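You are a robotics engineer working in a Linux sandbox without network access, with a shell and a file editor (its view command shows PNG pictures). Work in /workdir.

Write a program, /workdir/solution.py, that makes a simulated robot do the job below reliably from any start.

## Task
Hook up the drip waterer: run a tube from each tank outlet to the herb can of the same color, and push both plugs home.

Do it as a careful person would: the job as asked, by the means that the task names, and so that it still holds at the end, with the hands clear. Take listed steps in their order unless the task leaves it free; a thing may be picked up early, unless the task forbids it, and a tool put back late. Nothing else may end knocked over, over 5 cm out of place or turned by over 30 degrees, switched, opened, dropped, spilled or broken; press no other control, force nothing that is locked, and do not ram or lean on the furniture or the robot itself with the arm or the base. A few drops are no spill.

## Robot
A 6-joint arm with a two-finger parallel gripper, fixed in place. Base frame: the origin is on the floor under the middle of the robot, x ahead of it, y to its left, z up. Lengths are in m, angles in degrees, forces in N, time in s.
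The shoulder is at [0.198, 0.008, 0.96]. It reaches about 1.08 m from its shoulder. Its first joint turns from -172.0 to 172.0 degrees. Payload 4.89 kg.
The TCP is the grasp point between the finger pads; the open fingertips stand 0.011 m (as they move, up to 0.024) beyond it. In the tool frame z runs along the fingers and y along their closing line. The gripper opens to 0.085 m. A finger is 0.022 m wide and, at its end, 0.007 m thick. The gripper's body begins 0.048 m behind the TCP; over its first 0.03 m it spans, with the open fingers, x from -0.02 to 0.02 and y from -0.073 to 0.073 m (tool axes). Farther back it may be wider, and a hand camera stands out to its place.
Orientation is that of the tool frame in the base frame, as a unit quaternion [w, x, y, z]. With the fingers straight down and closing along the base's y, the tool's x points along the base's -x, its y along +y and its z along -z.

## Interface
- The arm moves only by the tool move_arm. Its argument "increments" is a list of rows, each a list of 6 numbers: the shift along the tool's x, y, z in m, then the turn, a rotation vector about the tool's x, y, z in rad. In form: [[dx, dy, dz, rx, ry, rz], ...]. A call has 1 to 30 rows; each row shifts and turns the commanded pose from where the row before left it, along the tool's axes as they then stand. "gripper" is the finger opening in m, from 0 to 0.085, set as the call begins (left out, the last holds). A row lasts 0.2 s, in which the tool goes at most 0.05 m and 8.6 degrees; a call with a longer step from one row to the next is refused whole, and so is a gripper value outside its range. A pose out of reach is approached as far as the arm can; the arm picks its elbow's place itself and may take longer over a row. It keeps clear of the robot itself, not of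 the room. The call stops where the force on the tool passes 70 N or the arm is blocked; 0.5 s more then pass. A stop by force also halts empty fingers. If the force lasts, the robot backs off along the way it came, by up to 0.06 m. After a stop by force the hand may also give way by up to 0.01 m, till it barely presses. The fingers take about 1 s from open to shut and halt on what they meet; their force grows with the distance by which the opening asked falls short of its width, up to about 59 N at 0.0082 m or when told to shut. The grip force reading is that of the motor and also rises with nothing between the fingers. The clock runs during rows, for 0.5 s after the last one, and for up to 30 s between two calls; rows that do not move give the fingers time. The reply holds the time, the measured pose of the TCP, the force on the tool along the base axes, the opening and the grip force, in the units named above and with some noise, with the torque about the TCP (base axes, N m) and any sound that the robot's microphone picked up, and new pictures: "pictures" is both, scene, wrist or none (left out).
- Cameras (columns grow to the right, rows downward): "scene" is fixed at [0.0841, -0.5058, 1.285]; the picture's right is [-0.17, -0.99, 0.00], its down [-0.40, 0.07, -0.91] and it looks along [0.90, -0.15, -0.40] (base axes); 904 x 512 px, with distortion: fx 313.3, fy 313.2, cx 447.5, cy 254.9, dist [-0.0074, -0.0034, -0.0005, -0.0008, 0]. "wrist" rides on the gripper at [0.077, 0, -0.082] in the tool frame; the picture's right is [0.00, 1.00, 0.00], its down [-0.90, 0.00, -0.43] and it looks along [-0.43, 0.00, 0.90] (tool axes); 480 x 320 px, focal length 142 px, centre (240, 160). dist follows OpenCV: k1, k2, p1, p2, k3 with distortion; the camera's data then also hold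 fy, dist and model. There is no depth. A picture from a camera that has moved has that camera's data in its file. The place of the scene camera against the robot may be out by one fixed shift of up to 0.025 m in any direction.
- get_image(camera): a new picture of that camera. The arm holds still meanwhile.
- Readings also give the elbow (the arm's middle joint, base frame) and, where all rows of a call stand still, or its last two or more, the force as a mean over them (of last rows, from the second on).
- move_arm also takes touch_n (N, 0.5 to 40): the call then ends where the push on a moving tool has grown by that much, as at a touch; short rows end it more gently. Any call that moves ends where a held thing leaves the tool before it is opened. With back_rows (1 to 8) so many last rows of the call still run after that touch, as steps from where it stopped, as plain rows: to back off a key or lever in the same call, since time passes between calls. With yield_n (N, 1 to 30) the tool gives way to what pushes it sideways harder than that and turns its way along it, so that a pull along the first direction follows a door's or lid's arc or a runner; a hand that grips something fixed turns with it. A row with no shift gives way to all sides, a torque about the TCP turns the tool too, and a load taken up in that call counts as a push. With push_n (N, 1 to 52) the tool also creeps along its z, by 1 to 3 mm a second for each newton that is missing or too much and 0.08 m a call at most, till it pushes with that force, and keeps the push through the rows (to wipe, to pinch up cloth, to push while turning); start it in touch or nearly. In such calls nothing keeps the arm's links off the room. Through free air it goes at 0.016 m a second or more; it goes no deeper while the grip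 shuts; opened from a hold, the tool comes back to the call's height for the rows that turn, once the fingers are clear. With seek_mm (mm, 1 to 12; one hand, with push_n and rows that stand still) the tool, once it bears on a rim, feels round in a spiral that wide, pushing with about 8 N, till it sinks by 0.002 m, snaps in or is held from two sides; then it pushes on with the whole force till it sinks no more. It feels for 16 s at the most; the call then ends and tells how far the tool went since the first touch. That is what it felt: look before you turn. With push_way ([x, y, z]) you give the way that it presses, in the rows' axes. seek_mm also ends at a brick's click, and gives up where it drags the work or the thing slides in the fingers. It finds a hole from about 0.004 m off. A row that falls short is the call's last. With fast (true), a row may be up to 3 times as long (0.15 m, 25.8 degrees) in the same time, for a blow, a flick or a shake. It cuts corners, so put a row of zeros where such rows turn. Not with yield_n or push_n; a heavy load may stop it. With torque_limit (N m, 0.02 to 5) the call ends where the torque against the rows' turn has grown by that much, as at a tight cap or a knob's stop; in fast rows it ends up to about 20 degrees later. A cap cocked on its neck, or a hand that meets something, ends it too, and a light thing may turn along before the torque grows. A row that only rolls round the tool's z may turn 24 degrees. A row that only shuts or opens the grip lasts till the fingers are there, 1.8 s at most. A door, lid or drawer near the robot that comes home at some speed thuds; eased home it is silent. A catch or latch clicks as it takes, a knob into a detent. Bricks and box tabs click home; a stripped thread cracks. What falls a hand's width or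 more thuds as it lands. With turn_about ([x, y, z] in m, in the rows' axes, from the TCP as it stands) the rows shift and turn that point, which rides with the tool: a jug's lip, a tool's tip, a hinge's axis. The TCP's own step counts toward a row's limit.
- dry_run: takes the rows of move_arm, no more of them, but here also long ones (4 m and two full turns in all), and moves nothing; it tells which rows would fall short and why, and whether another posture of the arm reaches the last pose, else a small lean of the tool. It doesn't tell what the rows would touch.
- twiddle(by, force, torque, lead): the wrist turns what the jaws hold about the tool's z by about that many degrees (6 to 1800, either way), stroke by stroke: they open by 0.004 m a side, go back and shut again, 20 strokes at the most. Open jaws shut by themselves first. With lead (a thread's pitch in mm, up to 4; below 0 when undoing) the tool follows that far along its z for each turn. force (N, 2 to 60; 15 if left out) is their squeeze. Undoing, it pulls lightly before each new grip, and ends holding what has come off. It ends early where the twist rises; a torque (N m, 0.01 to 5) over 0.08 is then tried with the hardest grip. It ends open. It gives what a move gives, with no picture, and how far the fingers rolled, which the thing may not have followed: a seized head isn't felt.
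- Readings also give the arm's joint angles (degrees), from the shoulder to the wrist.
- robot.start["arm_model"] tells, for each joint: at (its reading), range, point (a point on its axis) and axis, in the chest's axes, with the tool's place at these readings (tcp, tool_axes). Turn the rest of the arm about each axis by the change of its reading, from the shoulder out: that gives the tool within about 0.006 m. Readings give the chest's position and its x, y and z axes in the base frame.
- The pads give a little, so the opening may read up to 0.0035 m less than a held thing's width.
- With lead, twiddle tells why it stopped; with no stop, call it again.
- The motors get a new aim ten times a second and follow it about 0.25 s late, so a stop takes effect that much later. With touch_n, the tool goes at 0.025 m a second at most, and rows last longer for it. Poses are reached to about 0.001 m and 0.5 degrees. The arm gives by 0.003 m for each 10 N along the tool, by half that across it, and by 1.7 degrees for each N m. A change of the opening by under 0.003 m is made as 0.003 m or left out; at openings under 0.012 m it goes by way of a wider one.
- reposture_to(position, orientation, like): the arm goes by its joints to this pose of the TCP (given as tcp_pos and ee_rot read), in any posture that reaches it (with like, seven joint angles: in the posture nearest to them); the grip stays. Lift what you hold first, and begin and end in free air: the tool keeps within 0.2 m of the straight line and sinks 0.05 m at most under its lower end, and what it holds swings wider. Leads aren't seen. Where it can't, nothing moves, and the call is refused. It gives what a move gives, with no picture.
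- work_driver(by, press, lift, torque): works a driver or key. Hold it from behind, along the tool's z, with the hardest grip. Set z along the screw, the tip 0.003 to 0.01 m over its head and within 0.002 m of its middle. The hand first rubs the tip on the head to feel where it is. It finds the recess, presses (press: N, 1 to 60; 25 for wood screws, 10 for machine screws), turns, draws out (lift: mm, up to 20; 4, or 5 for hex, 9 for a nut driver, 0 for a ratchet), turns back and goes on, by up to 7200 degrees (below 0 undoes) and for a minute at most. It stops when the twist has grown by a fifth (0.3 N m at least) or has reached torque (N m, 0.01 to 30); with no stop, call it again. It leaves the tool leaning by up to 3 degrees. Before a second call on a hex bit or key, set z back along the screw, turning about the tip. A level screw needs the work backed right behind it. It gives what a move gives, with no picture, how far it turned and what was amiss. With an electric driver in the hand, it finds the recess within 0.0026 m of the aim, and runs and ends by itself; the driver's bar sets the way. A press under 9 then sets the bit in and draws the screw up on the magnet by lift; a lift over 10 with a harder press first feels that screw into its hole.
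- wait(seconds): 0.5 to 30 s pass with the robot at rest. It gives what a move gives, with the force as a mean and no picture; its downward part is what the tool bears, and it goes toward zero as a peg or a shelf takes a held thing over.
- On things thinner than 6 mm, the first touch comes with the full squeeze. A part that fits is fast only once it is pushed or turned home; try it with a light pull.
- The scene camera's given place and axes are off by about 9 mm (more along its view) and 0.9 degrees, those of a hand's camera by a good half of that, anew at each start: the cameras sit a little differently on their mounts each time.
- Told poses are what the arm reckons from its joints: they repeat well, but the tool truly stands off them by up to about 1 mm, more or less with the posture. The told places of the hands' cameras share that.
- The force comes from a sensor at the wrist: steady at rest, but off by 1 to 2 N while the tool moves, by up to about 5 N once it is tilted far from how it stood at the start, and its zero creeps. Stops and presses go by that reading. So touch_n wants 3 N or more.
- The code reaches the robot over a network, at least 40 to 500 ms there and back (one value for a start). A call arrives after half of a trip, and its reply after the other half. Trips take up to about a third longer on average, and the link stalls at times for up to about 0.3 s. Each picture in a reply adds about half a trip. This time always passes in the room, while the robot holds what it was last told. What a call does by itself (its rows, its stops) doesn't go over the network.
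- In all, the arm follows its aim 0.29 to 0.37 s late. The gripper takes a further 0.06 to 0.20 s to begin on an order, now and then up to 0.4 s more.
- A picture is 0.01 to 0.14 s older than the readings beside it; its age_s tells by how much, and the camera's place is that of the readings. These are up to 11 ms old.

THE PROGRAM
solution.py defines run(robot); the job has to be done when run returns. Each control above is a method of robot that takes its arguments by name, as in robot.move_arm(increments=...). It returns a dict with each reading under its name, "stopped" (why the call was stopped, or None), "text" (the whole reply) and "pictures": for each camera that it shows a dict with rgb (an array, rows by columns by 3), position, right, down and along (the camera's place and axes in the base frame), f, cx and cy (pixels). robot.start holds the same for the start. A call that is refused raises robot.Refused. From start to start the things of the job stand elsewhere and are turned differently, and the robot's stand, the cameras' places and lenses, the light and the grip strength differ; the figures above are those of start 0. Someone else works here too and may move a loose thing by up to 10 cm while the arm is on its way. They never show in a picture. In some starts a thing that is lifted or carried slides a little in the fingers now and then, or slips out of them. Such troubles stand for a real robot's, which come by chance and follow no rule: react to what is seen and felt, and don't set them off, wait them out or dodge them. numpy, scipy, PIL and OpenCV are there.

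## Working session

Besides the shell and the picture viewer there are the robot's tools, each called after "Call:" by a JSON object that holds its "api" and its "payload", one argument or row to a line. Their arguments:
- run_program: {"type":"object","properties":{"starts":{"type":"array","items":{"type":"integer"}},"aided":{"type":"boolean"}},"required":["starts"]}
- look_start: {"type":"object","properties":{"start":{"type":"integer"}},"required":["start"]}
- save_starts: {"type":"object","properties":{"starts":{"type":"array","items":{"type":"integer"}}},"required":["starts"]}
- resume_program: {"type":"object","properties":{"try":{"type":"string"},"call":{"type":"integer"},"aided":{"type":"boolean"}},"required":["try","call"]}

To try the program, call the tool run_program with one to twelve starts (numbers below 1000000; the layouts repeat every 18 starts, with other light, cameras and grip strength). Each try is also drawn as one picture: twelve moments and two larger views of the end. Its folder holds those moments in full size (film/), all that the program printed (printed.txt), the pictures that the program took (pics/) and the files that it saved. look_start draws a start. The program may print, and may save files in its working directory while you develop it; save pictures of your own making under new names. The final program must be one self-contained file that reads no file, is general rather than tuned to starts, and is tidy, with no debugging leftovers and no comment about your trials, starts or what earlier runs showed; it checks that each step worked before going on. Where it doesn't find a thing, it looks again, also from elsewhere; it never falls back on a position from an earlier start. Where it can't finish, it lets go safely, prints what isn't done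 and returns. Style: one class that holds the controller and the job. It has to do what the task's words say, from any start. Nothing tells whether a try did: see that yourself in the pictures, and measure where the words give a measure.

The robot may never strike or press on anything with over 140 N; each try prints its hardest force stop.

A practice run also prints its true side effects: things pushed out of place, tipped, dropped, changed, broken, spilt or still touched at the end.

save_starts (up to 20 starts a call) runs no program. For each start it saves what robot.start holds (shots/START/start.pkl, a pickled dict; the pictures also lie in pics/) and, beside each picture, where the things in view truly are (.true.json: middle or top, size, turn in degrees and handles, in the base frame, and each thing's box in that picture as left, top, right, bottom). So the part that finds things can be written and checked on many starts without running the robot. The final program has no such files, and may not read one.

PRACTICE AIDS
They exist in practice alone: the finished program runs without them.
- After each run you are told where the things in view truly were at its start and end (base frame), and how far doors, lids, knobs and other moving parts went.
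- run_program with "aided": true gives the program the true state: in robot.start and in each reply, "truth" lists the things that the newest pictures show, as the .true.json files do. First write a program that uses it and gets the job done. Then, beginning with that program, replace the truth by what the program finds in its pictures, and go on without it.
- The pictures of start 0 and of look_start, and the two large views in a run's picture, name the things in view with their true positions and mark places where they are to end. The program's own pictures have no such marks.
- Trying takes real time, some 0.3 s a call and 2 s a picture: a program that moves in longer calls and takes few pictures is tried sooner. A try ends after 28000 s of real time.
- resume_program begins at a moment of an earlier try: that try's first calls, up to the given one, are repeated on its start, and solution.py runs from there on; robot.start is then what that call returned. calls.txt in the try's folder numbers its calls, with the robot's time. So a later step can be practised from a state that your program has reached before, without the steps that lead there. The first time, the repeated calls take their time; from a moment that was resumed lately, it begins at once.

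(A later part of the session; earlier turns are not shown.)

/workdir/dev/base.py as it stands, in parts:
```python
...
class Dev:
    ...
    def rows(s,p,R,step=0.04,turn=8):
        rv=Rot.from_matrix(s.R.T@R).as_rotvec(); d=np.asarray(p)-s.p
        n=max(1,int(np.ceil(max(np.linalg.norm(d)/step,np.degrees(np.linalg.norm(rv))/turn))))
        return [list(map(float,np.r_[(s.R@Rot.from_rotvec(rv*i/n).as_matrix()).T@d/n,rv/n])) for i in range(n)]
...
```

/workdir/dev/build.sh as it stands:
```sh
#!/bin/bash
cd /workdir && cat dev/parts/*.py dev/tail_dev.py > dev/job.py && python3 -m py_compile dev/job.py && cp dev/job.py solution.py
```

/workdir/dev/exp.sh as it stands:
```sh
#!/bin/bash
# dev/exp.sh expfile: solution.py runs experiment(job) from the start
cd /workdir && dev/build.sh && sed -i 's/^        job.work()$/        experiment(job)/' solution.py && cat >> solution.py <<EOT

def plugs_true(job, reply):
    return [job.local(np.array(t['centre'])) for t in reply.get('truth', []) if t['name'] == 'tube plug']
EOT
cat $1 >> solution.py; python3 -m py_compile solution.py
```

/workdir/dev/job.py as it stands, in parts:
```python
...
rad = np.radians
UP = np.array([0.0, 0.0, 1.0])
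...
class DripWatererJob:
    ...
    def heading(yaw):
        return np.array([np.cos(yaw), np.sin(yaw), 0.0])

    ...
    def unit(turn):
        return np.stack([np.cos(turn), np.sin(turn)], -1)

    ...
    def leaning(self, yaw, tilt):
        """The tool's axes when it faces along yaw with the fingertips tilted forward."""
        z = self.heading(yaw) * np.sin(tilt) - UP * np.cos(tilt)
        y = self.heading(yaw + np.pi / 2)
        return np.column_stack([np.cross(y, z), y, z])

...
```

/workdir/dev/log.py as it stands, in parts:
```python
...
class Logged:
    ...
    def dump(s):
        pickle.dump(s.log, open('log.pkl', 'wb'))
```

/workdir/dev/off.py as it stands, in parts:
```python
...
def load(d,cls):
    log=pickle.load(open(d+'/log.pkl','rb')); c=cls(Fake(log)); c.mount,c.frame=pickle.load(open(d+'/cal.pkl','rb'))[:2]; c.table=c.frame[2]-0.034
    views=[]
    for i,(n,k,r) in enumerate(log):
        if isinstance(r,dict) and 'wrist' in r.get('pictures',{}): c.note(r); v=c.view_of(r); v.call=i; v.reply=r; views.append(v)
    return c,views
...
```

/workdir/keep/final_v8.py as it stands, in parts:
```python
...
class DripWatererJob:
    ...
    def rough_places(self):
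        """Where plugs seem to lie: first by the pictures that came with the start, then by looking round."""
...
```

View /workdir/tmp/v.png

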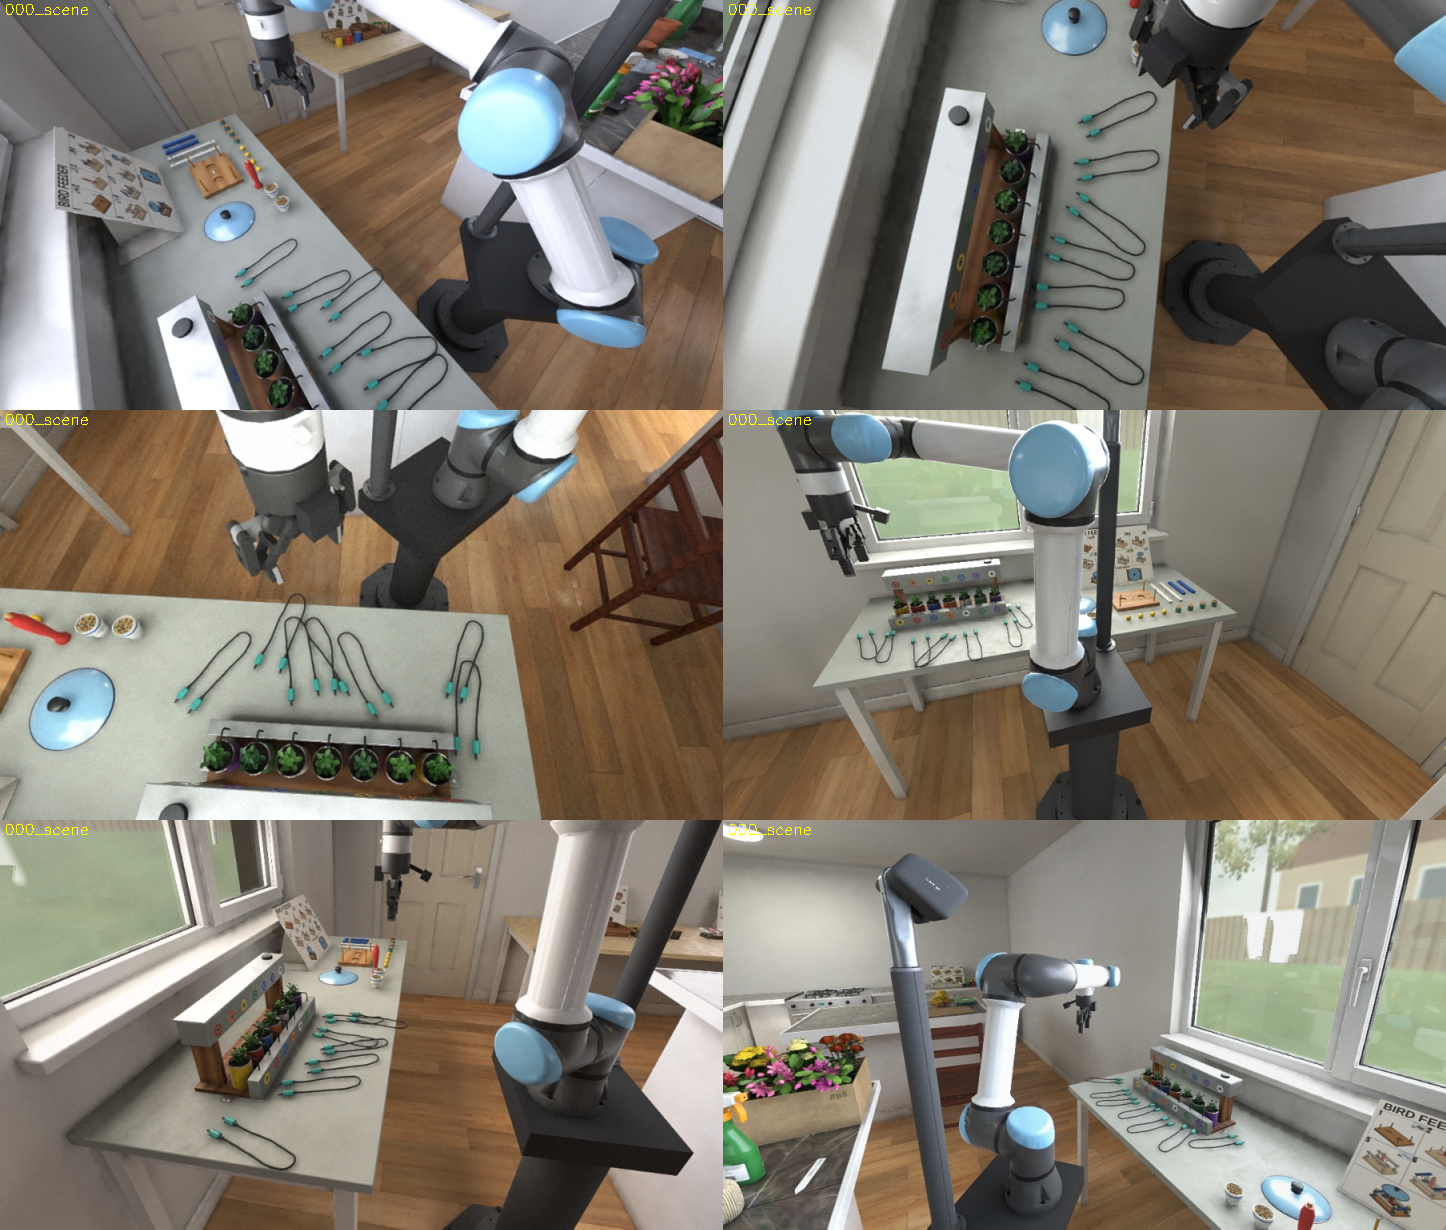

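```bash
cd /workdir
cat > tmp/e_mast.py <<'E'

def experiment(j):
    rng = np.random.default_rng(3); out = []
    base = j.arm.base
    def probe(poses):
        pos, axes = j.pos, j.axes; rows = []
        for p, A in poses:
            rows.append(np.r_[axes.T @ (p - pos), Rotation.from_matrix(axes.T @ A).as_rotvec()].tolist()); pos, axes = p, A
        r = j.robot.dry_run(increments=rows)
        out.append((poses, r['text']))
    def at(az, radius, z, turn, tilt):
        return base * [1, 1, 0] + radius * j.heading(az) + z * UP, j.leaning(az + turn, tilt)
    for k in range(110):
        radius, z, turn, tilt = rng.uniform(0.38, 0.85), rng.uniform(0.77, 1.25), rad(rng.uniform(-90, 90)), rad(rng.uniform(-10, 35))
        probe([at(rad(-20), radius, z, 0, 0)] + [at(a, radius, z, turn, tilt) for a in rad(np.r_[-50, np.linspace(-72, -126, 28)])])
    for k in range(110):
        az, z, turn, tilt = rad(rng.uniform(-90, 110)), rng.uniform(0.77, 1.25), rad(rng.uniform(-90, 90)), rad(rng.uniform(-10, 35))
        probe([at(az / 2, 0.6, z, 0, 0)] + [at(az, r, z, turn, tilt) for r in np.r_[0.6, np.linspace(0.5, 0.23, 28)]])
    pickle.dump(out, open('probes.pkl', 'wb'))
    print(j.robot.start['arm_model'])
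E
dev/exp.sh tmp/e_mast.py
```

```text
(no output)
```

Call:
{"api": "run_program", "payload": {
  "starts": [36],
  "aided": true
}}

```text
start 36: the program ran to its end; ended at 41 s after 220 calls; force stops 0; side effects: none; picture: runs/039_start36/film.png
truly, at the start (base frame, m): drip tube middle [0.51, 0.044, 0.743]; tube plug middle [0.615, 0.024, 0.747], turned -111.0 degrees; tube plug middle [0.601, -0.014, 0.747], turned -111.0 degrees; drip tube middle [0.534, -0.17, 0.743]; tube plug middle [0.626, -0.115, 0.747], turned -70.0 degrees; tube plug middle [0.64, -0.153, 0.747], turned -70.0 degrees; drip tube middle [0.466, -0.236, 0.743]; tube plug middle [0.569, -0.206, 0.747], turned -84.0 degrees; tube plug middle [0.573, -0.246, 0.747], turned -84.0 degrees; drip tube middle [0.555, -0.298, 0.745]; tube plug middle [0.642, -0.234, 0.747], turned -62.0 degrees; tube plug middle [0.658, -0.27, 0.747], turned -64.0 degrees; drip tube middle [0.549, -0.368, 0.744]; tube plug middle [0.652, -0.375, 0.747], turned -107.0 degrees; tube plug middle [0.65, -0.414, 0.747], turned -105.0 degrees; drip tube middle [0.449, -0.514, 0.743]
truly, at the end (base frame, m): drip tube middle [0.51, 0.044, 0.743]; tube plug middle [0.615, 0.024, 0.747], turned -111.0 degrees; tube plug middle [0.601, -0.014, 0.747], turned -111.0 degrees; drip tube middle [0.534, -0.17, 0.743]; tube plug middle [0.626, -0.115, 0.747], turned -70.0 degrees; tube plug middle [0.64, -0.153, 0.747], turned -70.0 degrees; drip tube middle [0.466, -0.236, 0.743]; tube plug middle [0.569, -0.206, 0.747], turned -84.0 degrees; tube plug middle [0.573, -0.246, 0.747], turned -84.0 degrees; drip tube middle [0.555, -0.298, 0.745]; tube plug middle [0.642, -0.234, 0.747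], turned -62.0 degrees; tube plug middle [0.658, -0.27, 0.747], turned -64.0 degrees; drip tube middle [0.549, -0.368, 0.744]; tube plug middle [0.652, -0.375, 0.747], turned -107.0 degrees; tube plug middle [0.65, -0.414, 0.747], turned -105.0 degrees; drip tube middle [0.449, -0.514, 0.743]
{'at': [-13.07, 3.22, 0.0, 94.92, 98.2, 89.99, -13.06], 'range': [[-170.0, 170.0], [-95.0, 112.0], [0.0, 0.0], [2.0, 164.0], [-66.0, 273.0], [-170.0, 170.0], [-175.0, 175.0]], 'point': [[0.06, 0.0, 0.0], [0.0912, 0.1344, 0.0], [0.0912, 0.1344, 0.0], [0.0848, 0.0014, 0.4243], [0.4628, -0.0864, 0.3688], [0.4915, 0.0374, 0.3688], [0.5891, 0.0147, 0.2689]], 'axis': [[0.0, 0.0, 1.0], [0.2262, 0.9741, 0.0], [0.0, 0.0, 0.0], [0.2262, 0.9741, 0.0], [-0.2262, -0.9741, 0.0], [-0.9741, 0.2262, -0.0009], [0.001, 0.0, -1.0]], 'slides': [False, False, False, False, False, False, False], 'tcp': [0.5892, 0.0147, 0.1269], 'tool_axes': [[-1.0, 0.0002, -0.001], [0.0002, 1.0, 0.0], [0.001, 0.0, -1.0]]}
```

Call:
{"api": "save_starts", "payload": {
  "starts": [200,201,202,203,204,205,206,207,208,209,210,211,212,213,214,215,216,217,218,219]
}}

```text
shots/200: start.pkl, pics/000_scene.true.json, pics/000_wrist.true.json
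shots/201: start.pkl, pics/000_scene.true.json, pics/000_wrist.true.json
shots/202: start.pkl, pics/000_scene.true.json, pics/000_wrist.true.json
shots/203: start.pkl, pics/000_scene.true.json, pics/000_wrist.true.json
shots/204: start.pkl, pics/000_scene.true.json, pics/000_wrist.true.json
shots/205: start.pkl, pics/000_scene.true.json, pics/000_wrist.true.json
shots/206: start.pkl, pics/000_scene.true.json, pics/000_wrist.true.json
shots/207: start.pkl, pics/000_scene.true.json, pics/000_wrist.true.json
shots/208: start.pkl, pics/000_scene.true.json, pics/000_wrist.true.json
shots/209: start.pkl, pics/000_scene.true.json, pics/000_wrist.true.json
shots/210: start.pkl, pics/000_scene.true.json, pics/000_wrist.true.json
shots/211: start.pkl, pics/000_scene.true.json, pics/000_wrist.true.json
shots/212: start.pkl, pics/000_scene.true.json, pics/000_wrist.true.json
shots/213: start.pkl, pics/000_scene.true.json, pics/000_wrist.true.json
shots/214: start.pkl, pics/000_scene.true.json, pics/000_wrist.true.json
shots/215: start.pkl, pics/000_scene.true.json, pics/000_wrist.true.json
shots/216: start.pkl, pics/000_scene.true.json, pics/000_wrist.true.json
shots/217: start.pkl, pics/000_scene.true.json, pics/000_wrist.true.json
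shots/218: start.pkl, pics/000_scene.true.json, pics/000_wrist.true.json
shots/219: start.pkl, pics/000_scene.true.json, pics/000_wrist.true.json
```

```bash
cd /workdir && cat > tmp/fitmast.py <<'E'
import pickle, re, sys, numpy as np, importlib.util, collections
spec = importlib.util.spec_from_file_location('s', 'keep/final_v8.py'); S = importlib.util.module_from_spec(spec); spec.loader.exec_module(S)
np.set_printoptions(precision=3, suppress=True, linewidth=200)
class R: pass
r = R(); r.start = pickle.load(open('shots/36/start.pkl','rb')); j = S.DripWatererJob(r)
P = pickle.load(open('runs/039_start36/probes.pkl','rb'))
def geo(pos, axes):
    wrist = pos - j.arm.hand * axes[:, 2] - j.arm.base
    pan = np.arctan2(wrist[1], wrist[0]) - np.arcsin(min(j.arm.offset / np.hypot(*wrist[:2]), 1.0))
    normal = j.heading(pan + np.pi / 2)
    link = np.cross(axes[:, 2], normal)
    st = wrist - j.arm.offset * normal - j.arm.wrist * link / np.linalg.norm(link)
    d = np.linalg.norm(st); rad_ = st @ j.heading(pan)
    el = np.arctan2(st[2], rad_) + np.arccos(np.clip((.425**2 + d*d - .392**2) / (2*.425*d), -1, 1))
    return np.degrees(pan), .425*np.cos(el), .425*np.sin(el), rad_, st[2], 0.817-d
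print(geo(j.pos, j.axes), r.start['elbow'])
why = collections.Counter(); rows=[]
for k,(poses, text) in enumerate(P):
    m = re.search(r"\(row (\d+): ([^;]*);", text)
    why[m.group(2) if m else text[:40]] += 1
    if m and 'body' in m.group(2):
        i = int(m.group(1)) - 1
        if i > 2: rows.append((k, i, *(np.array(geo(*poses[i-1]))+geo(*poses[i]))/2))
print(why)
rows=np.array(rows); 
print(rows[rows[:,0]<110][np.argsort(rows[rows[:,0]<110][:,3])][::2]); print(rows[rows[:,0]>=110][np.argsort(rows[rows[:,0]>=110][:,2])])
E
python3 tmp/fitmast.py
```

```text
(np.float64(-13.06277761999507), np.float64(0.023644860098954282), np.float64(0.42434174976179384), np.float64(0.4116473608940747), np.float64(0.3685021636536157), np.float64(0.26450801422242076)) [0.0849, 0.0009, 1.384]
Counter({"the arm would meet the robot's body": 156, 'every row is in reach': 57, 'joint 3 at its end (1 is at the shoulder)': 5, "the arm can't take that pose from this posture": 2})
[[  79.      13.    -109.129   -0.185    0.383    0.202    0.446    0.327]
 [  26.      16.    -109.174   -0.148    0.399    0.217    0.255    0.482]
 [  40.      16.    -106.978   -0.132    0.404    0.241    0.285    0.444]
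 [  82.      10.    -106.975   -0.124    0.406    0.265    0.451    0.294]
 [  70.      10.    -107.568   -0.109    0.411    0.281    0.377    0.347]
 [   7.      10.    -107.049   -0.096    0.414    0.296    0.4      0.319]
 [ 108.      13.    -108.619   -0.078    0.418    0.313    0.446    0.272]
 [  44.      15.    -114.073   -0.046    0.422    0.34     0.355    0.326]
 [   1.      13.    -111.003   -0.044    0.423    0.315    0.264    0.406]
 [  58.      18.    -112.26    -0.037    0.423    0.328    0.281    0.385]
 [ 109.      15.    -115.388   -0.03     0.424    0.361    0.398    0.279]
 [  69.       7.    -113.383   -0.025    0.424    0.339    0.278    0.379]
 [   0.       5.    -105.575   -0.022    0.424    0.261    0.152    0.515]
 [  91.      19.    -115.713   -0.017    0.425    0.357    0.309    0.345]
 [ 105.      15.    -115.911   -0.006    0.425    0.382    0.366    0.288]
 [   9.      17.    -115.871    0.011    0.425    0.403    0.408    0.243]
 [  42.      20.    -115.132    0.017    0.425    0.409    0.417    0.233]
 [  87.       9.    -115.81     0.034    0.424    0.335    0.173    0.44 ]
 [ 106.       8.    -106.384    0.039    0.423    0.265    0.103    0.533]
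 [  29.      16.    -115.296    0.041    0.423    0.433    0.438    0.201]
 [  19.      16.    -106.268    0.051    0.422    0.24     0.079    0.564]
 [  35.      17.    -114.735    0.069    0.419    0.458    0.373    0.226]
 [ 103.      13.    -111.537    0.081    0.417    0.298    0.091    0.505]
 [  27.      15.    -114.2      0.091    0.415    0.438    0.233    0.321]
 [  89.      18.    -113.897    0.096    0.414    0.485    0.361    0.213]
 [  74.      14.    -111.551    0.104    0.412    0.494    0.375    0.197]
 [  23.      14.    -110.416    0.108    0.411    0.495    0.35     0.21 ]
 [  97.      14.    -109.963    0.119    0.408    0.459    0.211    0.312]
 [ 102.       9.    -110.884    0.121    0.407    0.456    0.204    0.317]
 [  64.      21.    -111.387    0.126    0.406    0.359    0.09     0.447]
 [ 107.      14.    -109.647    0.146    0.399    0.519    0.277    0.229]
 [  46.      16.    -108.989    0.158    0.395    0.532    0.512    0.079]
 [  94.      19.    -108.857    0.164    0.392    0.387    0.069    0.424]
 [  66.      16.    -110.483    0.172    0.389    0.55     0.285    0.198]
 [  49.      14.    -110.652    0.186    0.382    0.519    0.174    0.27 ]
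 [  45.      15.    -109.986    0.191    0.38     0.401    0.049    0.413]
 [  99.      17.    -112.569    0.21     0.369    0.602    0.35     0.121]
 [  24.      17.    -112.758    0.216    0.366    0.545    0.154    0.25 ]
 [  33.      17.    -112.908    0.227    0.359    0.509    0.087    0.301]
 [  17.      16.    -113.495    0.228    0.359    0.608    0.262    0.155]
 [  13.      17.    -112.725    0.235    0.354    0.591    0.191    0.196]
 [  50.      20.    -112.81     0.25     0.344    0.635    0.27     0.127]
 [  51.      18.    -114.291    0.251    0.343    0.643    0.347    0.087]
 [   2.      19.    -114.901    0.265    0.333    0.562    0.077    0.249]
 [  34.      21.    -116.323    0.273    0.326    0.574    0.074    0.239]
 [  22.      19.    -117.459    0.278    0.322    0.576    0.067    0.237]
 [  60.      21.    -117.91     0.284    0.316    0.607    0.093    0.203]
 [  85.      22.    -119.929    0.293    0.308    0.678    0.381    0.039]
 [  12.      21.    -118.788    0.295    0.306    0.682    0.247    0.091]
 [  93.      26.    -123.811    0.311    0.289    0.633    0.066    0.181]
 [  41.      24.    -126.471    0.32     0.279    0.711    0.311    0.041]]
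[[ 134.       9.    -111.108   -0.068    0.42     0.324    0.437    0.273]
 [ 142.      14.    -107.552   -0.158    0.394    0.233    0.425    0.332]
 [ 154.       6.    -107.054   -0.05     0.422    0.287    0.222    0.454]
 [ 170.       8.    -106.532   -0.087    0.416    0.275    0.266    0.434]
 [ 175.       8.    -106.223   -0.094    0.414    0.268    0.264    0.441]
 [ 194.      29.    -104.628   -0.229    0.358    0.086    0.124    0.666]
 [ 178.      28.    -104.159   -0.365    0.218    0.027    0.237    0.578]
 [ 191.      20.     -99.326   -0.18     0.385    0.195    0.5      0.28 ]
 [ 148.      16.     -93.333    0.258    0.338    0.134   -0.034    0.678]
 [ 159.      23.     -80.746   -0.187    0.381    0.1      0.115    0.664]
 [ 199.      26.     -64.855   -0.208    0.37     0.093    0.12     0.665]
 [ 166.      19.     -62.661   -0.022    0.424    0.13     0.063    0.673]
 [ 129.      25.     -50.75    -0.305    0.296    0.077    0.21     0.593]
 [ 110.      29.     -47.202   -0.387    0.174    0.001    0.222    0.594]
 [ 165.      24.     -46.333   -0.01     0.425    0.134    0.06     0.67 ]
 [ 187.      16.     -39.103    0.112    0.41     0.149    0.02     0.667]
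 [ 215.      27.     -35.155   -0.334    0.262    0.041    0.15     0.661]
 [ 112.      16.     -35.143    0.159    0.394    0.144    0.003    0.673]
 [ 163.      22.     -33.654    0.038    0.423    0.142    0.046    0.668]
 [ 124.      18.     -10.91    -0.046    0.422    0.13     0.072    0.669]
 [ 177.      25.      -2.919   -0.008    0.425    0.127    0.057    0.678]
 [ 195.      19.      -2.249   -0.151    0.397    0.108    0.103    0.668]
 [ 188.      26.      -0.901   -0.367    0.214    0.023    0.181    0.635]
 [ 120.      27.       6.871   -0.159    0.394    0.108    0.106    0.666]
 [ 216.      29.      10.801   -0.332    0.266    0.05     0.178    0.632]
 [ 207.      17.      11.974    0.151    0.397    0.151    0.005    0.666]
 [ 192.      24.      15.65     0.006    0.425    0.137    0.055    0.669]
 [ 136.      29.      28.876   -0.051    0.422    0.125    0.072    0.673]
 [ 184.      22.      35.23    -0.158    0.394    0.193    0.221    0.523]
 [ 164.      27.      38.057   -0.151    0.397    0.154    0.151    0.602]
 [ 157.      25.      39.659    0.005    0.425    0.132    0.054    0.674]
 [ 113.      15.      40.864   -0.136    0.403    0.237    0.282    0.449]
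 [ 143.      15.      48.627   -0.129    0.405    0.248    0.298    0.429]
 [ 122.       9.      52.321   -0.121    0.407    0.262    0.492    0.26 ]
 [ 203.       9.      52.51    -0.126    0.406    0.26     0.337    0.392]
 [ 193.      14.      55.856   -0.122    0.407    0.27     0.395    0.339]
 [ 151.      12.      57.897   -0.118    0.408    0.272    0.44     0.3  ]
 [ 176.       7.      61.413   -0.118    0.408    0.27     0.348    0.377]
 [ 121.      11.      62.25    -0.116    0.409    0.272    0.462    0.281]
 [ 135.      14.      63.95    -0.119    0.408    0.256    0.292    0.429]
 [ 189.      21.      64.888    0.151    0.397    0.146    0.005    0.671]
 [ 201.      26.      65.99    -0.04     0.423    0.128    0.069    0.671]
 [ 219.      12.      71.144   -0.122    0.407    0.27     0.385    0.347]
 [ 218.       5.      75.194   -0.101    0.413    0.289    0.376    0.343]
 [ 125.      12.      78.904   -0.092    0.415    0.25     0.223    0.482]
 [ 183.      11.      80.498   -0.089    0.415    0.293    0.329    0.376]
 [ 173.      15.      83.748   -0.091    0.415    0.281    0.29     0.413]
 [ 128.      14.      84.352    0.152    0.397    0.152    0.005    0.665]
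 [ 196.      10.      88.143   -0.078    0.418    0.254    0.209    0.488]
 [ 204.      11.      88.811   -0.076    0.418    0.245    0.194    0.504]
 [ 133.      19.      92.997   -0.065    0.42     0.19     0.122    0.591]
 [ 214.       7.     101.731   -0.045    0.423    0.316    0.268    0.403]]
```

Call:
{"api": "save_starts", "payload": {
  "starts": [221,239,257,275,293,311,329,347,365,383,401,419,437,455,473,491,509,527,545,563]
}}

```text
shots/221: start.pkl, pics/000_scene.true.json, pics/000_wrist.true.json
shots/239: start.pkl, pics/000_scene.true.json, pics/000_wrist.true.json
shots/257: start.pkl, pics/000_scene.true.json, pics/000_wrist.true.json
shots/275: start.pkl, pics/000_scene.true.json, pics/000_wrist.true.json
shots/293: start.pkl, pics/000_scene.true.json, pics/000_wrist.true.json
shots/311: start.pkl, pics/000_scene.true.json, pics/000_wrist.true.json
shots/329: start.pkl, pics/000_scene.true.json, pics/000_wrist.true.json
shots/347: start.pkl, pics/000_scene.true.json, pics/000_wrist.true.json
shots/365: start.pkl, pics/000_scene.true.json, pics/000_wrist.true.json
shots/383: start.pkl, pics/000_scene.true.json, pics/000_wrist.true.json
shots/401: start.pkl, pics/000_scene.true.json, pics/000_wrist.true.json
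shots/419: start.pkl, pics/000_scene.true.json, pics/000_wrist.true.json
shots/437: start.pkl, pics/000_scene.true.json, pics/000_wrist.true.json
shots/455: start.pkl, pics/000_scene.true.json, pics/000_wrist.true.json
shots/473: start.pkl, pics/000_scene.true.json, pics/000_wrist.true.json
shots/491: start.pkl, pics/000_scene.true.json, pics/000_wrist.true.json
shots/509: start.pkl, pics/000_scene.true.json, pics/000_wrist.true.json
shots/527: start.pkl, pics/000_scene.true.json, pics/000_wrist.true.json
shots/545: start.pkl, pics/000_scene.true.json, pics/000_wrist.true.json
shots/563: start.pkl, pics/000_scene.true.json, pics/000_wrist.true.json
```

Call:
{"api": "save_starts", "payload": {
  "starts": [229,247,265,283,301,319,337,355,373,391,225,243,261,279,297,315,333,351,369,387]
}}

```text
shots/229: start.pkl, pics/000_scene.true.json, pics/000_wrist.true.json
shots/247: start.pkl, pics/000_scene.true.json, pics/000_wrist.true.json
shots/265: start.pkl, pics/000_scene.true.json, pics/000_wrist.true.json
shots/283: start.pkl, pics/000_scene.true.json, pics/000_wrist.true.json
shots/301: start.pkl, pics/000_scene.true.json, pics/000_wrist.true.json
shots/319: start.pkl, pics/000_scene.true.json, pics/000_wrist.true.json
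shots/337: start.pkl, pics/000_scene.true.json, pics/000_wrist.true.json
shots/355: start.pkl, pics/000_scene.true.json, pics/000_wrist.true.json
shots/373: start.pkl, pics/000_scene.true.json, pics/000_wrist.true.json
shots/391: start.pkl, pics/000_scene.true.json, pics/000_wrist.true.json
shots/225: start.pkl, pics/000_scene.true.json, pics/000_wrist.true.json
shots/243: start.pkl, pics/000_scene.true.json, pics/000_wrist.true.json
shots/261: start.pkl, pics/000_scene.true.json, pics/000_wrist.true.json
shots/279: start.pkl, pics/000_scene.true.json, pics/000_wrist.true.json
shots/297: start.pkl, pics/000_scene.true.json, pics/000_wrist.true.json
shots/315: start.pkl, pics/000_scene.true.json, pics/000_wrist.true.json
shots/333: start.pkl, pics/000_scene.true.json, pics/000_wrist.true.json
shots/351: start.pkl, pics/000_scene.true.json, pics/000_wrist.true.json
shots/369: start.pkl, pics/000_scene.true.json, pics/000_wrist.true.json
shots/387: start.pkl, pics/000_scene.true.json, pics/000_wrist.true.json
```

Call:
{"api": "save_starts", "payload": {
  "starts": [235,253,271,289,307,325,343,230,248,266,284,302,320,338,233,251,269,287,305,323]
}}

```text
shots/235: start.pkl, pics/000_scene.true.json, pics/000_wrist.true.json
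shots/253: start.pkl, pics/000_scene.true.json, pics/000_wrist.true.json
shots/271: start.pkl, pics/000_scene.true.json, pics/000_wrist.true.json
shots/289: start.pkl, pics/000_scene.true.json, pics/000_wrist.true.json
shots/307: start.pkl, pics/000_scene.true.json, pics/000_wrist.true.json
shots/325: start.pkl, pics/000_scene.true.json, pics/000_wrist.true.json
shots/343: start.pkl, pics/000_scene.true.json, pics/000_wrist.true.json
shots/230: start.pkl, pics/000_scene.true.json, pics/000_wrist.true.json
shots/248: start.pkl, pics/000_scene.true.json, pics/000_wrist.true.json
shots/266: start.pkl, pics/000_scene.true.json, pics/000_wrist.true.json
shots/284: start.pkl, pics/000_scene.true.json, pics/000_wrist.true.json
shots/302: start.pkl, pics/000_scene.true.json, pics/000_wrist.true.json
shots/320: start.pkl, pics/000_scene.true.json, pics/000_wrist.true.json
shots/338: start.pkl, pics/000_scene.true.json, pics/000_wrist.true.json
shots/233: start.pkl, pics/000_scene.true.json, pics/000_wrist.true.json
shots/251: start.pkl, pics/000_scene.true.json, pics/000_wrist.true.json
shots/269: start.pkl, pics/000_scene.true.json, pics/000_wrist.true.json
shots/287: start.pkl, pics/000_scene.true.json, pics/000_wrist.true.json
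shots/305: start.pkl, pics/000_scene.true.json, pics/000_wrist.true.json
shots/323: start.pkl, pics/000_scene.true.json, pics/000_wrist.true.json
```

Call:
{"api": "save_starts", "payload": {
  "starts": [236,254,272,290,308,237,255,273,291,309,240,258,276,294,312,231,249,267,285,303]
}}

```text
shots/236: start.pkl, pics/000_scene.true.json, pics/000_wrist.true.json
shots/254: start.pkl, pics/000_scene.true.json, pics/000_wrist.true.json
shots/272: start.pkl, pics/000_scene.true.json, pics/000_wrist.true.json
shots/290: start.pkl, pics/000_scene.true.json, pics/000_wrist.true.json
shots/308: start.pkl, pics/000_scene.true.json, pics/000_wrist.true.json
shots/237: start.pkl, pics/000_scene.true.json, pics/000_wrist.true.json
shots/255: start.pkl, pics/000_scene.true.json, pics/000_wrist.true.json
shots/273: start.pkl, pics/000_scene.true.json, pics/000_wrist.true.json
shots/291: start.pkl, pics/000_scene.true.json, pics/000_wrist.true.json
shots/309: start.pkl, pics/000_scene.true.json, pics/000_wrist.true.json
shots/240: start.pkl, pics/000_scene.true.json, pics/000_wrist.true.json
shots/258: start.pkl, pics/000_scene.true.json, pics/000_wrist.true.json
shots/276: start.pkl, pics/000_scene.true.json, pics/000_wrist.true.json
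shots/294: start.pkl, pics/000_scene.true.json, pics/000_wrist.true.json
shots/312: start.pkl, pics/000_scene.true.json, pics/000_wrist.true.json
shots/231: start.pkl, pics/000_scene.true.json, pics/000_wrist.true.json
shots/249: start.pkl, pics/000_scene.true.json, pics/000_wrist.true.json
shots/267: start.pkl, pics/000_scene.true.json, pics/000_wrist.true.json
shots/285: start.pkl, pics/000_scene.true.json, pics/000_wrist.true.json
shots/303: start.pkl, pics/000_scene.true.json, pics/000_wrist.true.json
```

```bash
cd /workdir && cat > tmp/poses.py <<'E'
import pickle, glob, numpy as np, os, json, importlib.util, sys
spec = importlib.util.spec_from_file_location('s', 'keep/final_v8.py'); S = importlib.util.module_from_spec(spec); spec.loader.exec_module(S)
np.set_printoptions(precision=3, suppress=True, linewidth=200)
class R: pass
rows=[]
for d in glob.glob('shots/*'):
    s = pickle.load(open(d+'/start.pkl','rb')); n=int(os.path.basename(d))
    r=R(); r.start=s; j=S.DripWatererJob(r)
    try: m = next(j.rough_places())
    except AttributeError: m = np.full(3, np.nan)
    rows.append((n%18, n, np.array(s['pictures']['scene']['position']), np.array(s['tcp_pos']), s['joint angles'], m))
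print(len(rows))
med = {k: np.nanmedian([r[5] for r in rows if r[0]==k],0) for k in range(18)}
for r in sorted(rows, key=lambda r:r[:2]):
    J=r[4]; err=np.linalg.norm(r[5]-med[r[0]])
    if abs(J[0])>104 or J[1]>20 or J[1]<-17 or not err<0.12 or r[3][2]<1.07 or r[3][2]>1.19: print(*r[:5], 'rough err', round(err,3))
E
python3 tmp/poses.py
```

```text
179
1 55 [ 0.391 -0.632  1.428] [ 0.074 -0.456  1.181] [-105.4, -7.3, 0.0, 91.3, 84.0, 90.0, -105.4] rough err 0.009
1 253 [ 0.214 -0.648  1.423] [-0.106 -0.769  1.101] [-112.0, 42.9, 0.0, 36.5, 79.5, 90.0, -112.1] rough err 0.021
1 325 [ 0.385 -0.63   1.432] [-0.246 -0.736  1.12 ] [-122.3, 46.8, 0.0, 26.7, 73.5, 90.0, -122.3] rough err 0.017
1 343 [ 0.383 -0.501  1.427] [-0.191 -0.752  1.054] [-118.2, 43.1, 0.0, 43.2, 86.3, 90.0, -118.2] rough err 0.05
3 255 [ 0.062 -0.646  1.425] [-0.103 -0.769  1.055] [-111.8, 41.8, 0.0, 45.3, 87.2, 90.0, -111.8] rough err 0.04
3 291 [ 0.386 -0.643  1.426] [ 0.043 -0.594  1.101] [-104.7, 11.9, 0.0, 82.8, 94.8, 90.0, -104.7] rough err 0.015
5 113 [ 0.377 -0.502  1.431] [-0.193 -0.751  1.119] [-118.3, 45.6, 0.0, 29.1, 74.7, 90.0, -118.4] rough err 0.04
5 257 [ 0.379 -0.644  1.429] [-0.031 -0.56   1.163] [-112.9, 8.1, 0.0, 78.4, 86.5, 90.0, -112.9] rough err 0.009
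5 491 [ 0.385 -0.506  1.426] [ 0.059 -0.507  1.164] [-105.5, -0.3, 0.0, 87.3, 87.0, 90.0, -105.5] rough err 0.029
5 509 [ 0.212 -0.654  1.424] [ 0.042 -0.486  1.126] [-108.2, -3.2, 0.0, 95.6, 92.4, 89.9, -108.2] rough err 0.011
5 545 [ 0.216 -0.504  1.423] [ 0.042 -0.584  1.127] [-105.1, 10.4, 0.0, 80.9, 91.3, 89.9, -105.2] rough err 0.009
6 78 [ 0.222 -0.506  1.423] [-0.004 -0.538  1.08 ] [-111.1, 5.1, 0.0, 93.8, 99.0, 90.0, -111.2] rough err 0.036
6 240 [ 0.206 -0.636  1.428] [-0.005 -0.47   1.132] [-114.3, -4.9, 0.0, 96.2, 91.4, 90.0, -114.4] rough err 0.026
6 276 [ 0.211 -0.637  1.426] [ 0.033 -0.56   1.143] [-106.6, 7.1, 0.0, 82.4, 89.5, 90.0, -106.6] rough err 0.006
14 68 [ 0.046 -0.638  1.425] [ 0.008 -0.474  1.182] [-112.5, -4.4, 0.0, 88.6, 84.3, 90.0, -112.5] rough err 0.021
14 302 [ 0.048 -0.649  1.422] [ 0.002 -0.56   1.145] [-109.7, 7.5, 0.0, 81.6, 89.1, 90.0, -109.7] rough err 0.097
17 35 [ 0.049 -0.637  1.425] [ 0.055 -0.527  1.123] [-105.3, 2.5, 0.0, 90.4, 92.9, 90.0, -105.3] rough err 0.01
```

```bash
cd /workdir && cat >> tmp/fitmast.py <<'E'
print('-----')
from scipy.optimize import least_squares
B = rows[rows[:,7] < 0.6]
def links(b, m):
    pan, e, w = np.radians(b[2]), b[3], b[5]
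    u, v = m @ j.unit(pan), m @ j.unit(pan + np.pi/2)
    return np.hypot(u - e, v - np.clip(v, 0.007, 0.138)), np.hypot(u - np.clip(u, e, w), v - 0.007), np.hypot(u - w, v - 0.007)
def res(x): return [min(np.array(links(b, x[:2])) - x[2:5]) for b in B]
f = least_squares(res, [-0.18,-0.17,0.12,0.1,0.12], loss='soft_l1', f_scale=0.002); print(f.x, np.sort(res(f.x)))
m = f.x[:2]
d = np.array([min(links(b, m)[:2]) for b in B]); print(np.sort(d))
print(B[np.argsort(-d)[:8]])
E
python3 tmp/fitmast.py | sed -n '/-----/,$p'
```

```text
-----
[-0.167 -0.163  0.1    0.099  0.135] [-0.023 -0.023 -0.023 -0.022 -0.021 -0.016 -0.015 -0.014 -0.013 -0.013 -0.013 -0.013 -0.013 -0.012 -0.011 -0.011 -0.011 -0.011 -0.011 -0.011 -0.011 -0.01  -0.01  -0.01  -0.01  -0.009 -0.009 -0.008
 -0.008 -0.008 -0.008 -0.007 -0.007 -0.006 -0.006 -0.006 -0.006 -0.004 -0.004 -0.004 -0.004 -0.003 -0.003 -0.003 -0.002 -0.002 -0.002 -0.002 -0.002 -0.002 -0.002 -0.002 -0.001 -0.001 -0.001 -0.001
 -0.001 -0.001 -0.001 -0.001 -0.001 -0.001 -0.    -0.    -0.    -0.     0.     0.     0.     0.     0.001  0.001  0.001  0.001  0.001  0.001  0.002  0.002  0.002  0.002  0.003  0.003  0.003  0.003
  0.003  0.003  0.003  0.004  0.004  0.004  0.004  0.004  0.004  0.004  0.005  0.005  0.005  0.005  0.005  0.005  0.006  0.006  0.006  0.006  0.006  0.007  0.007  0.007  0.008  0.009  0.009  0.009
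  0.009  0.009  0.009  0.01   0.01   0.01   0.01   0.011  0.012  0.013  0.013  0.014  0.015  0.015  0.038  0.08   0.105  0.111]
[0.084 0.086 0.086 0.086 0.086 0.086 0.087 0.088 0.088 0.088 0.088 0.088 0.088 0.089 0.089 0.089 0.09  0.091 0.091 0.091 0.091 0.092 0.093 0.093 0.093 0.093 0.094 0.095 0.095 0.096 0.096 0.097 0.097
 0.098 0.098 0.098 0.098 0.098 0.098 0.098 0.098 0.098 0.098 0.099 0.099 0.099 0.099 0.099 0.1   0.1   0.1   0.1   0.1   0.1   0.1   0.1   0.1   0.101 0.101 0.101 0.101 0.102 0.102 0.102 0.102 0.102
 0.102 0.103 0.103 0.103 0.103 0.103 0.103 0.104 0.104 0.104 0.104 0.104 0.104 0.104 0.105 0.105 0.105 0.105 0.106 0.106 0.106 0.106 0.106 0.108 0.108 0.108 0.108 0.108 0.108 0.108 0.109 0.109 0.11
 0.111 0.111 0.112 0.112 0.112 0.112 0.113 0.113 0.114 0.116 0.116 0.117 0.117 0.119 0.119 0.119 0.119 0.119 0.119 0.12  0.121 0.121 0.121 0.122 0.124 0.124 0.145 0.159 0.215 0.239 0.24 ]
[[ 110.      29.     -47.202   -0.387    0.174    0.001    0.222    0.594]
 [ 129.      25.     -50.75    -0.305    0.296    0.077    0.21     0.593]
 [ 178.      28.    -104.159   -0.365    0.218    0.027    0.237    0.578]
 [   5.       4.     -94.822   -0.135    0.403    0.242    0.512    0.251]
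 [ 191.      20.     -99.326   -0.18     0.385    0.195    0.5      0.28 ]
 [   0.       5.    -105.575   -0.022    0.424    0.261    0.152    0.515]
 [  76.       9.    -105.655   -0.131    0.404    0.26     0.384    0.354]
 [ 175.       8.    -106.223   -0.094    0.414    0.268    0.264    0.441]]
```

```bash
cd /workdir && cat dev/parts/10_motion.py | sed -n 1,95p; sed -n 25,45p dev/parts/00_head.py; cat dev/parts/20_camera.py | sed -n 1,22p; cat dev/ed.py; cat dev/replay.py
```

```text
    # Moving the arm

    def note(self, reply):
        """Keeps the readings of a reply, and counts the plugs that were heard to snap in or to pop out."""
        w, x, y, z = reply["ee_rot"]
        self.pos = np.array(reply["tcp_pos"], float)
        self.axes = Rotation.from_quat([x, y, z, w]).as_matrix()
        steady = "mean force" in reply and not reply.get("stopped")
        self.force = np.array(reply["mean force" if steady else "force"], float)
        self.moment = np.array(reply["moment"], float)
        self.gap = reply["finger_gap"]
        self.snaps += (reply.get("heard") or "").count("snap")
        self.pops += (reply.get("heard") or "").count("pop")
        return reply

    @staticmethod
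    def measure_arm(start):
        model = start["arm_model"]
        point, axis = np.array(model["point"]), np.array(model["axis"])

        def across(a, b):
            return np.linalg.norm(np.cross(point[b] - point[a], axis[1]))

        return Rec(base=start["chest position"] + point[0], length=across(1, 3) + across(3, 4),
                   offset=(point[5] - point[0]) @ axis[1], wrist=abs((point[6] - point[5]) @ axis[5]),
                   hand=(model["tcp"] - point[5]) @ axis[6])

    def posture(self, pos, axes):
        """The first joint's angle for this tool pose, and how much of the arm's length is left to spare."""
        wrist = pos - self.arm.hand * axes[:, 2] - self.arm.base
        pan = np.arctan2(wrist[1], wrist[0]) - np.arcsin(min(self.arm.offset / np.hypot(*wrist[:2]), 1.0))
        normal = self.heading(pan + np.pi / 2)
        link = np.cross(axes[:, 2], normal)
        stretch = wrist - self.arm.offset * normal - self.arm.wrist * link / np.linalg.norm(link)
        return pan, self.arm.length - np.linalg.norm(stretch)

    def turn_range(self, pose):
        """Between which headings the wrist can turn the hand at this place."""
        pan, _ = self.posture(*self.tool_at(pose))
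        return self.wrap(self.frame[3] - pan) + rad([-160, 160])

    def reachable(self, pose, spare=0.012):
        least, most = self.turn_range(pose)
        return self.posture(*self.tool_at(pose))[1] > spare and least < pose[TURN] < most

    def within_reach(self, pose):
        """The pose, drawn toward the arm's base as far as it takes to reach it."""
        inward = self.local(self.arm.base)[:2] - pose[:2]
        pose = np.array(pose, float)
        for _ in range(30):
            if self.posture(*self.tool_at(pose))[1] > 0.012:
                break
            pose[:2] += 0.01 * inward / np.linalg.norm(inward)
        return pose

    def run_rows(self, rows, pictures="none", **options):
        if "gripper" in options:
            self.shut = options["gripper"] == 0
        while True:
            part, rows = rows[:30], rows[30:]
            reply = self.note(self.robot.move_arm(increments=part, pictures="none" if rows else pictures, **options))
            if reply["stopped"] or not rows:
                return reply

    def rows_through(self, stations, step):
        """The increments that take the tool through these stations, each a place and its axes."""
        rows, pos, axes = [], self.pos, self.axes
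        for next_pos, next_axes in stations:
            shift, turn = next_pos - pos, Rotation.from_matrix(axes.T @ next_axes).as_rotvec()
            count = max(1, int(np.ceil(max(np.linalg.norm(shift) / step, np.linalg.norm(turn) / rad(8.4)))))
            for i in range(count):
                facing = axes @ Rotation.from_rotvec(turn * i / count).as_matrix()
                rows.append((np.r_[facing.T @ shift, turn] / count).tolist())
            pos, axes = next_pos, next_axes
        return rows

    def move(self, pos, axes, step=0.04, rest=0, **options):
        return self.run_rows(self.rows_through([(pos, axes)], step) + [STILL] * rest, **options)

    def travel(self, *poses, step=0.03, rest=0, **options):
        """Takes the hand through these poses, gently where it may get caught. self.pose tells where it got to."""
        path = [self.pose]
        for pose in poses:
            change = pose - path[-1]
            count = int(np.ceil(max(np.linalg.norm(change[:3]) / step, np.linalg.norm(change[3:]) / rad(7), 1e-6)))
            path += list(np.linspace(path[-1], pose, count + 1)[1:])
        stations = [self.tool_at(pose) for pose in path]
        if any(self.depth_in_arcs(pose) > 0 for pose in path):
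            options.setdefault("touch_n", 15)
        reply = self.run_rows(self.rows_through(stations[1:], 0.048) + [STILL] * rest, **options)
        self.pose = path[-1]
        if reply["stopped"]:
            nearest = np.argmin([np.linalg.norm(pos - self.pos) + 0.05 * np.linalg.norm(axes - self.axes)
                                 for pos, axes in stations])
            self.pose = path[nearest]
RAIL_HEIGHT, RAIL_HALF = 0.034, 0.232
TANK_RISE, TANK_SETBACK = 0.124, 0.100
BODY = [((0, -RAIL_HALF, 0), (0.1, RAIL_HALF, 0.056)), ((0.012, -0.225, 0), (0.1, 0.225, 0.125)),
        ((TANK_SETBACK, -0.24, 0), (0.22, 0.24, 0.2))]
RING_OUTER, RING_INNER, RING_HOLE = 0.0143, 0.0078, 0.003

# The tubes and their plugs.
TUBE_LENGTH, TUBE_RADIUS = 0.345, 0.0025
PLUG_RADIUS = 0.0075
PLUG_HALF, PLUG_NOSE, PLUG_BODY = 0.022, 0.0113, (-0.0142, 0.0108)

# The hand and its ways.
FINGER_HALF, FINGER_THICKNESS, FINGER_REACH = 0.011, 0.007, 0.0235
HOVER, STANDOFF = 0.035, 0.02
AISLE = -0.15
GIVE = 0.0003

# The tubes that are hooked up stand out from the waterer as arcs, which can catch on a knuckle or behind a finger.
ARC_FRONT, ARC_TOP = -0.125, 0.18
SNAGS = np.array([[0, -0.055, -0.078], [0, 0.055, -0.078], [0, 0, 0.015]])

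    # Cameras

    def view_of(self, reply, camera="wrist"):
        picture = reply["pictures"][camera]
        axes = Rotation.from_matrix(np.column_stack([picture[name] for name in ("right", "down", "along")]))
        return Rec(rgb=np.float32(picture["rgb"]), told_pos=np.array(picture["position"], float),
                   told_axes=axes.as_matrix(), f=picture["f"], centre=np.array([picture["cx"], picture["cy"]]),
                   on_hand=camera == "wrist")

    def look_from(self, pos, axes):
        return self.view_after(self.move(pos, axes, rest=2, pictures="wrist"))

    def view_after(self, reply):
        if "wrist" not in reply.get("pictures", {}):
            reply = self.robot.get_image(camera="wrist")
        return self.view_of(reply)

    def camera(self, view, mount=None):
        """The camera's place and axes; those of the hand's camera are corrected for how it sits on its mount."""
        if not view.on_hand:
            return view.told_pos, view.told_axes
        mount = self.mount if mount is None else mount
P='/workdir/dev/parts/'
def sub(path, old, new, count=1):
    s=open(P+path).read(); assert s.count(old)>=1, (path, old[:60]); open(P+path,'w').write(s.replace(old,new,count))
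def between(path, start, end, new):
    s=open(P+path).read(); i=s.index(start); j=s.index(end,i) if end else len(s); open(P+path,'w').write(s[:i]+new+s[j:])
# replays logged runs against a build; reports the first call that differs
import sys, pickle, importlib.util, numpy as np, os, builtins
spec=importlib.util.spec_from_file_location('sol',sys.argv[1]); sol=importlib.util.module_from_spec(spec); spec.loader.exec_module(sol)
class Differs(BaseException): pass
class R:
    Refused=KeyError
    def __init__(s,log): s.L=log; s.i=0; s.start=log[0][2]; s.worst=0
    def __getattr__(s,name):
        if name=='log': raise AttributeError
        def call(**kw):
            s.i+=1
            if s.i>=len(s.L): raise Differs('beyond the log')
            n,k,r=s.L[s.i]
            if n!=name or set(k)!=set(kw): raise Differs(f'{n} {sorted(k)} vs {name} {sorted(kw)}')
            for a in k:
                if isinstance(k[a],str):
                    if k[a]!=kw[a]: raise Differs(a)
                elif np.shape(k[a])!=np.shape(kw[a]) or (e:=np.abs(np.array(k[a])-kw[a]).max())>4e-4: raise Differs(a)
                else: s.worst=max(s.worst,e)
            return r
        return call
for d in sys.argv[2:]:
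    r=R(pickle.load(open(d+'/log.pkl','rb')))
    try: sol.run(r); print(d,'same',r.i,len(r.L)-1,r.worst,flush=True)
    except Differs as e: print(d,'DIFFERS at',r.i,'of',len(r.L)-1,e,r.worst,flush=True)
```

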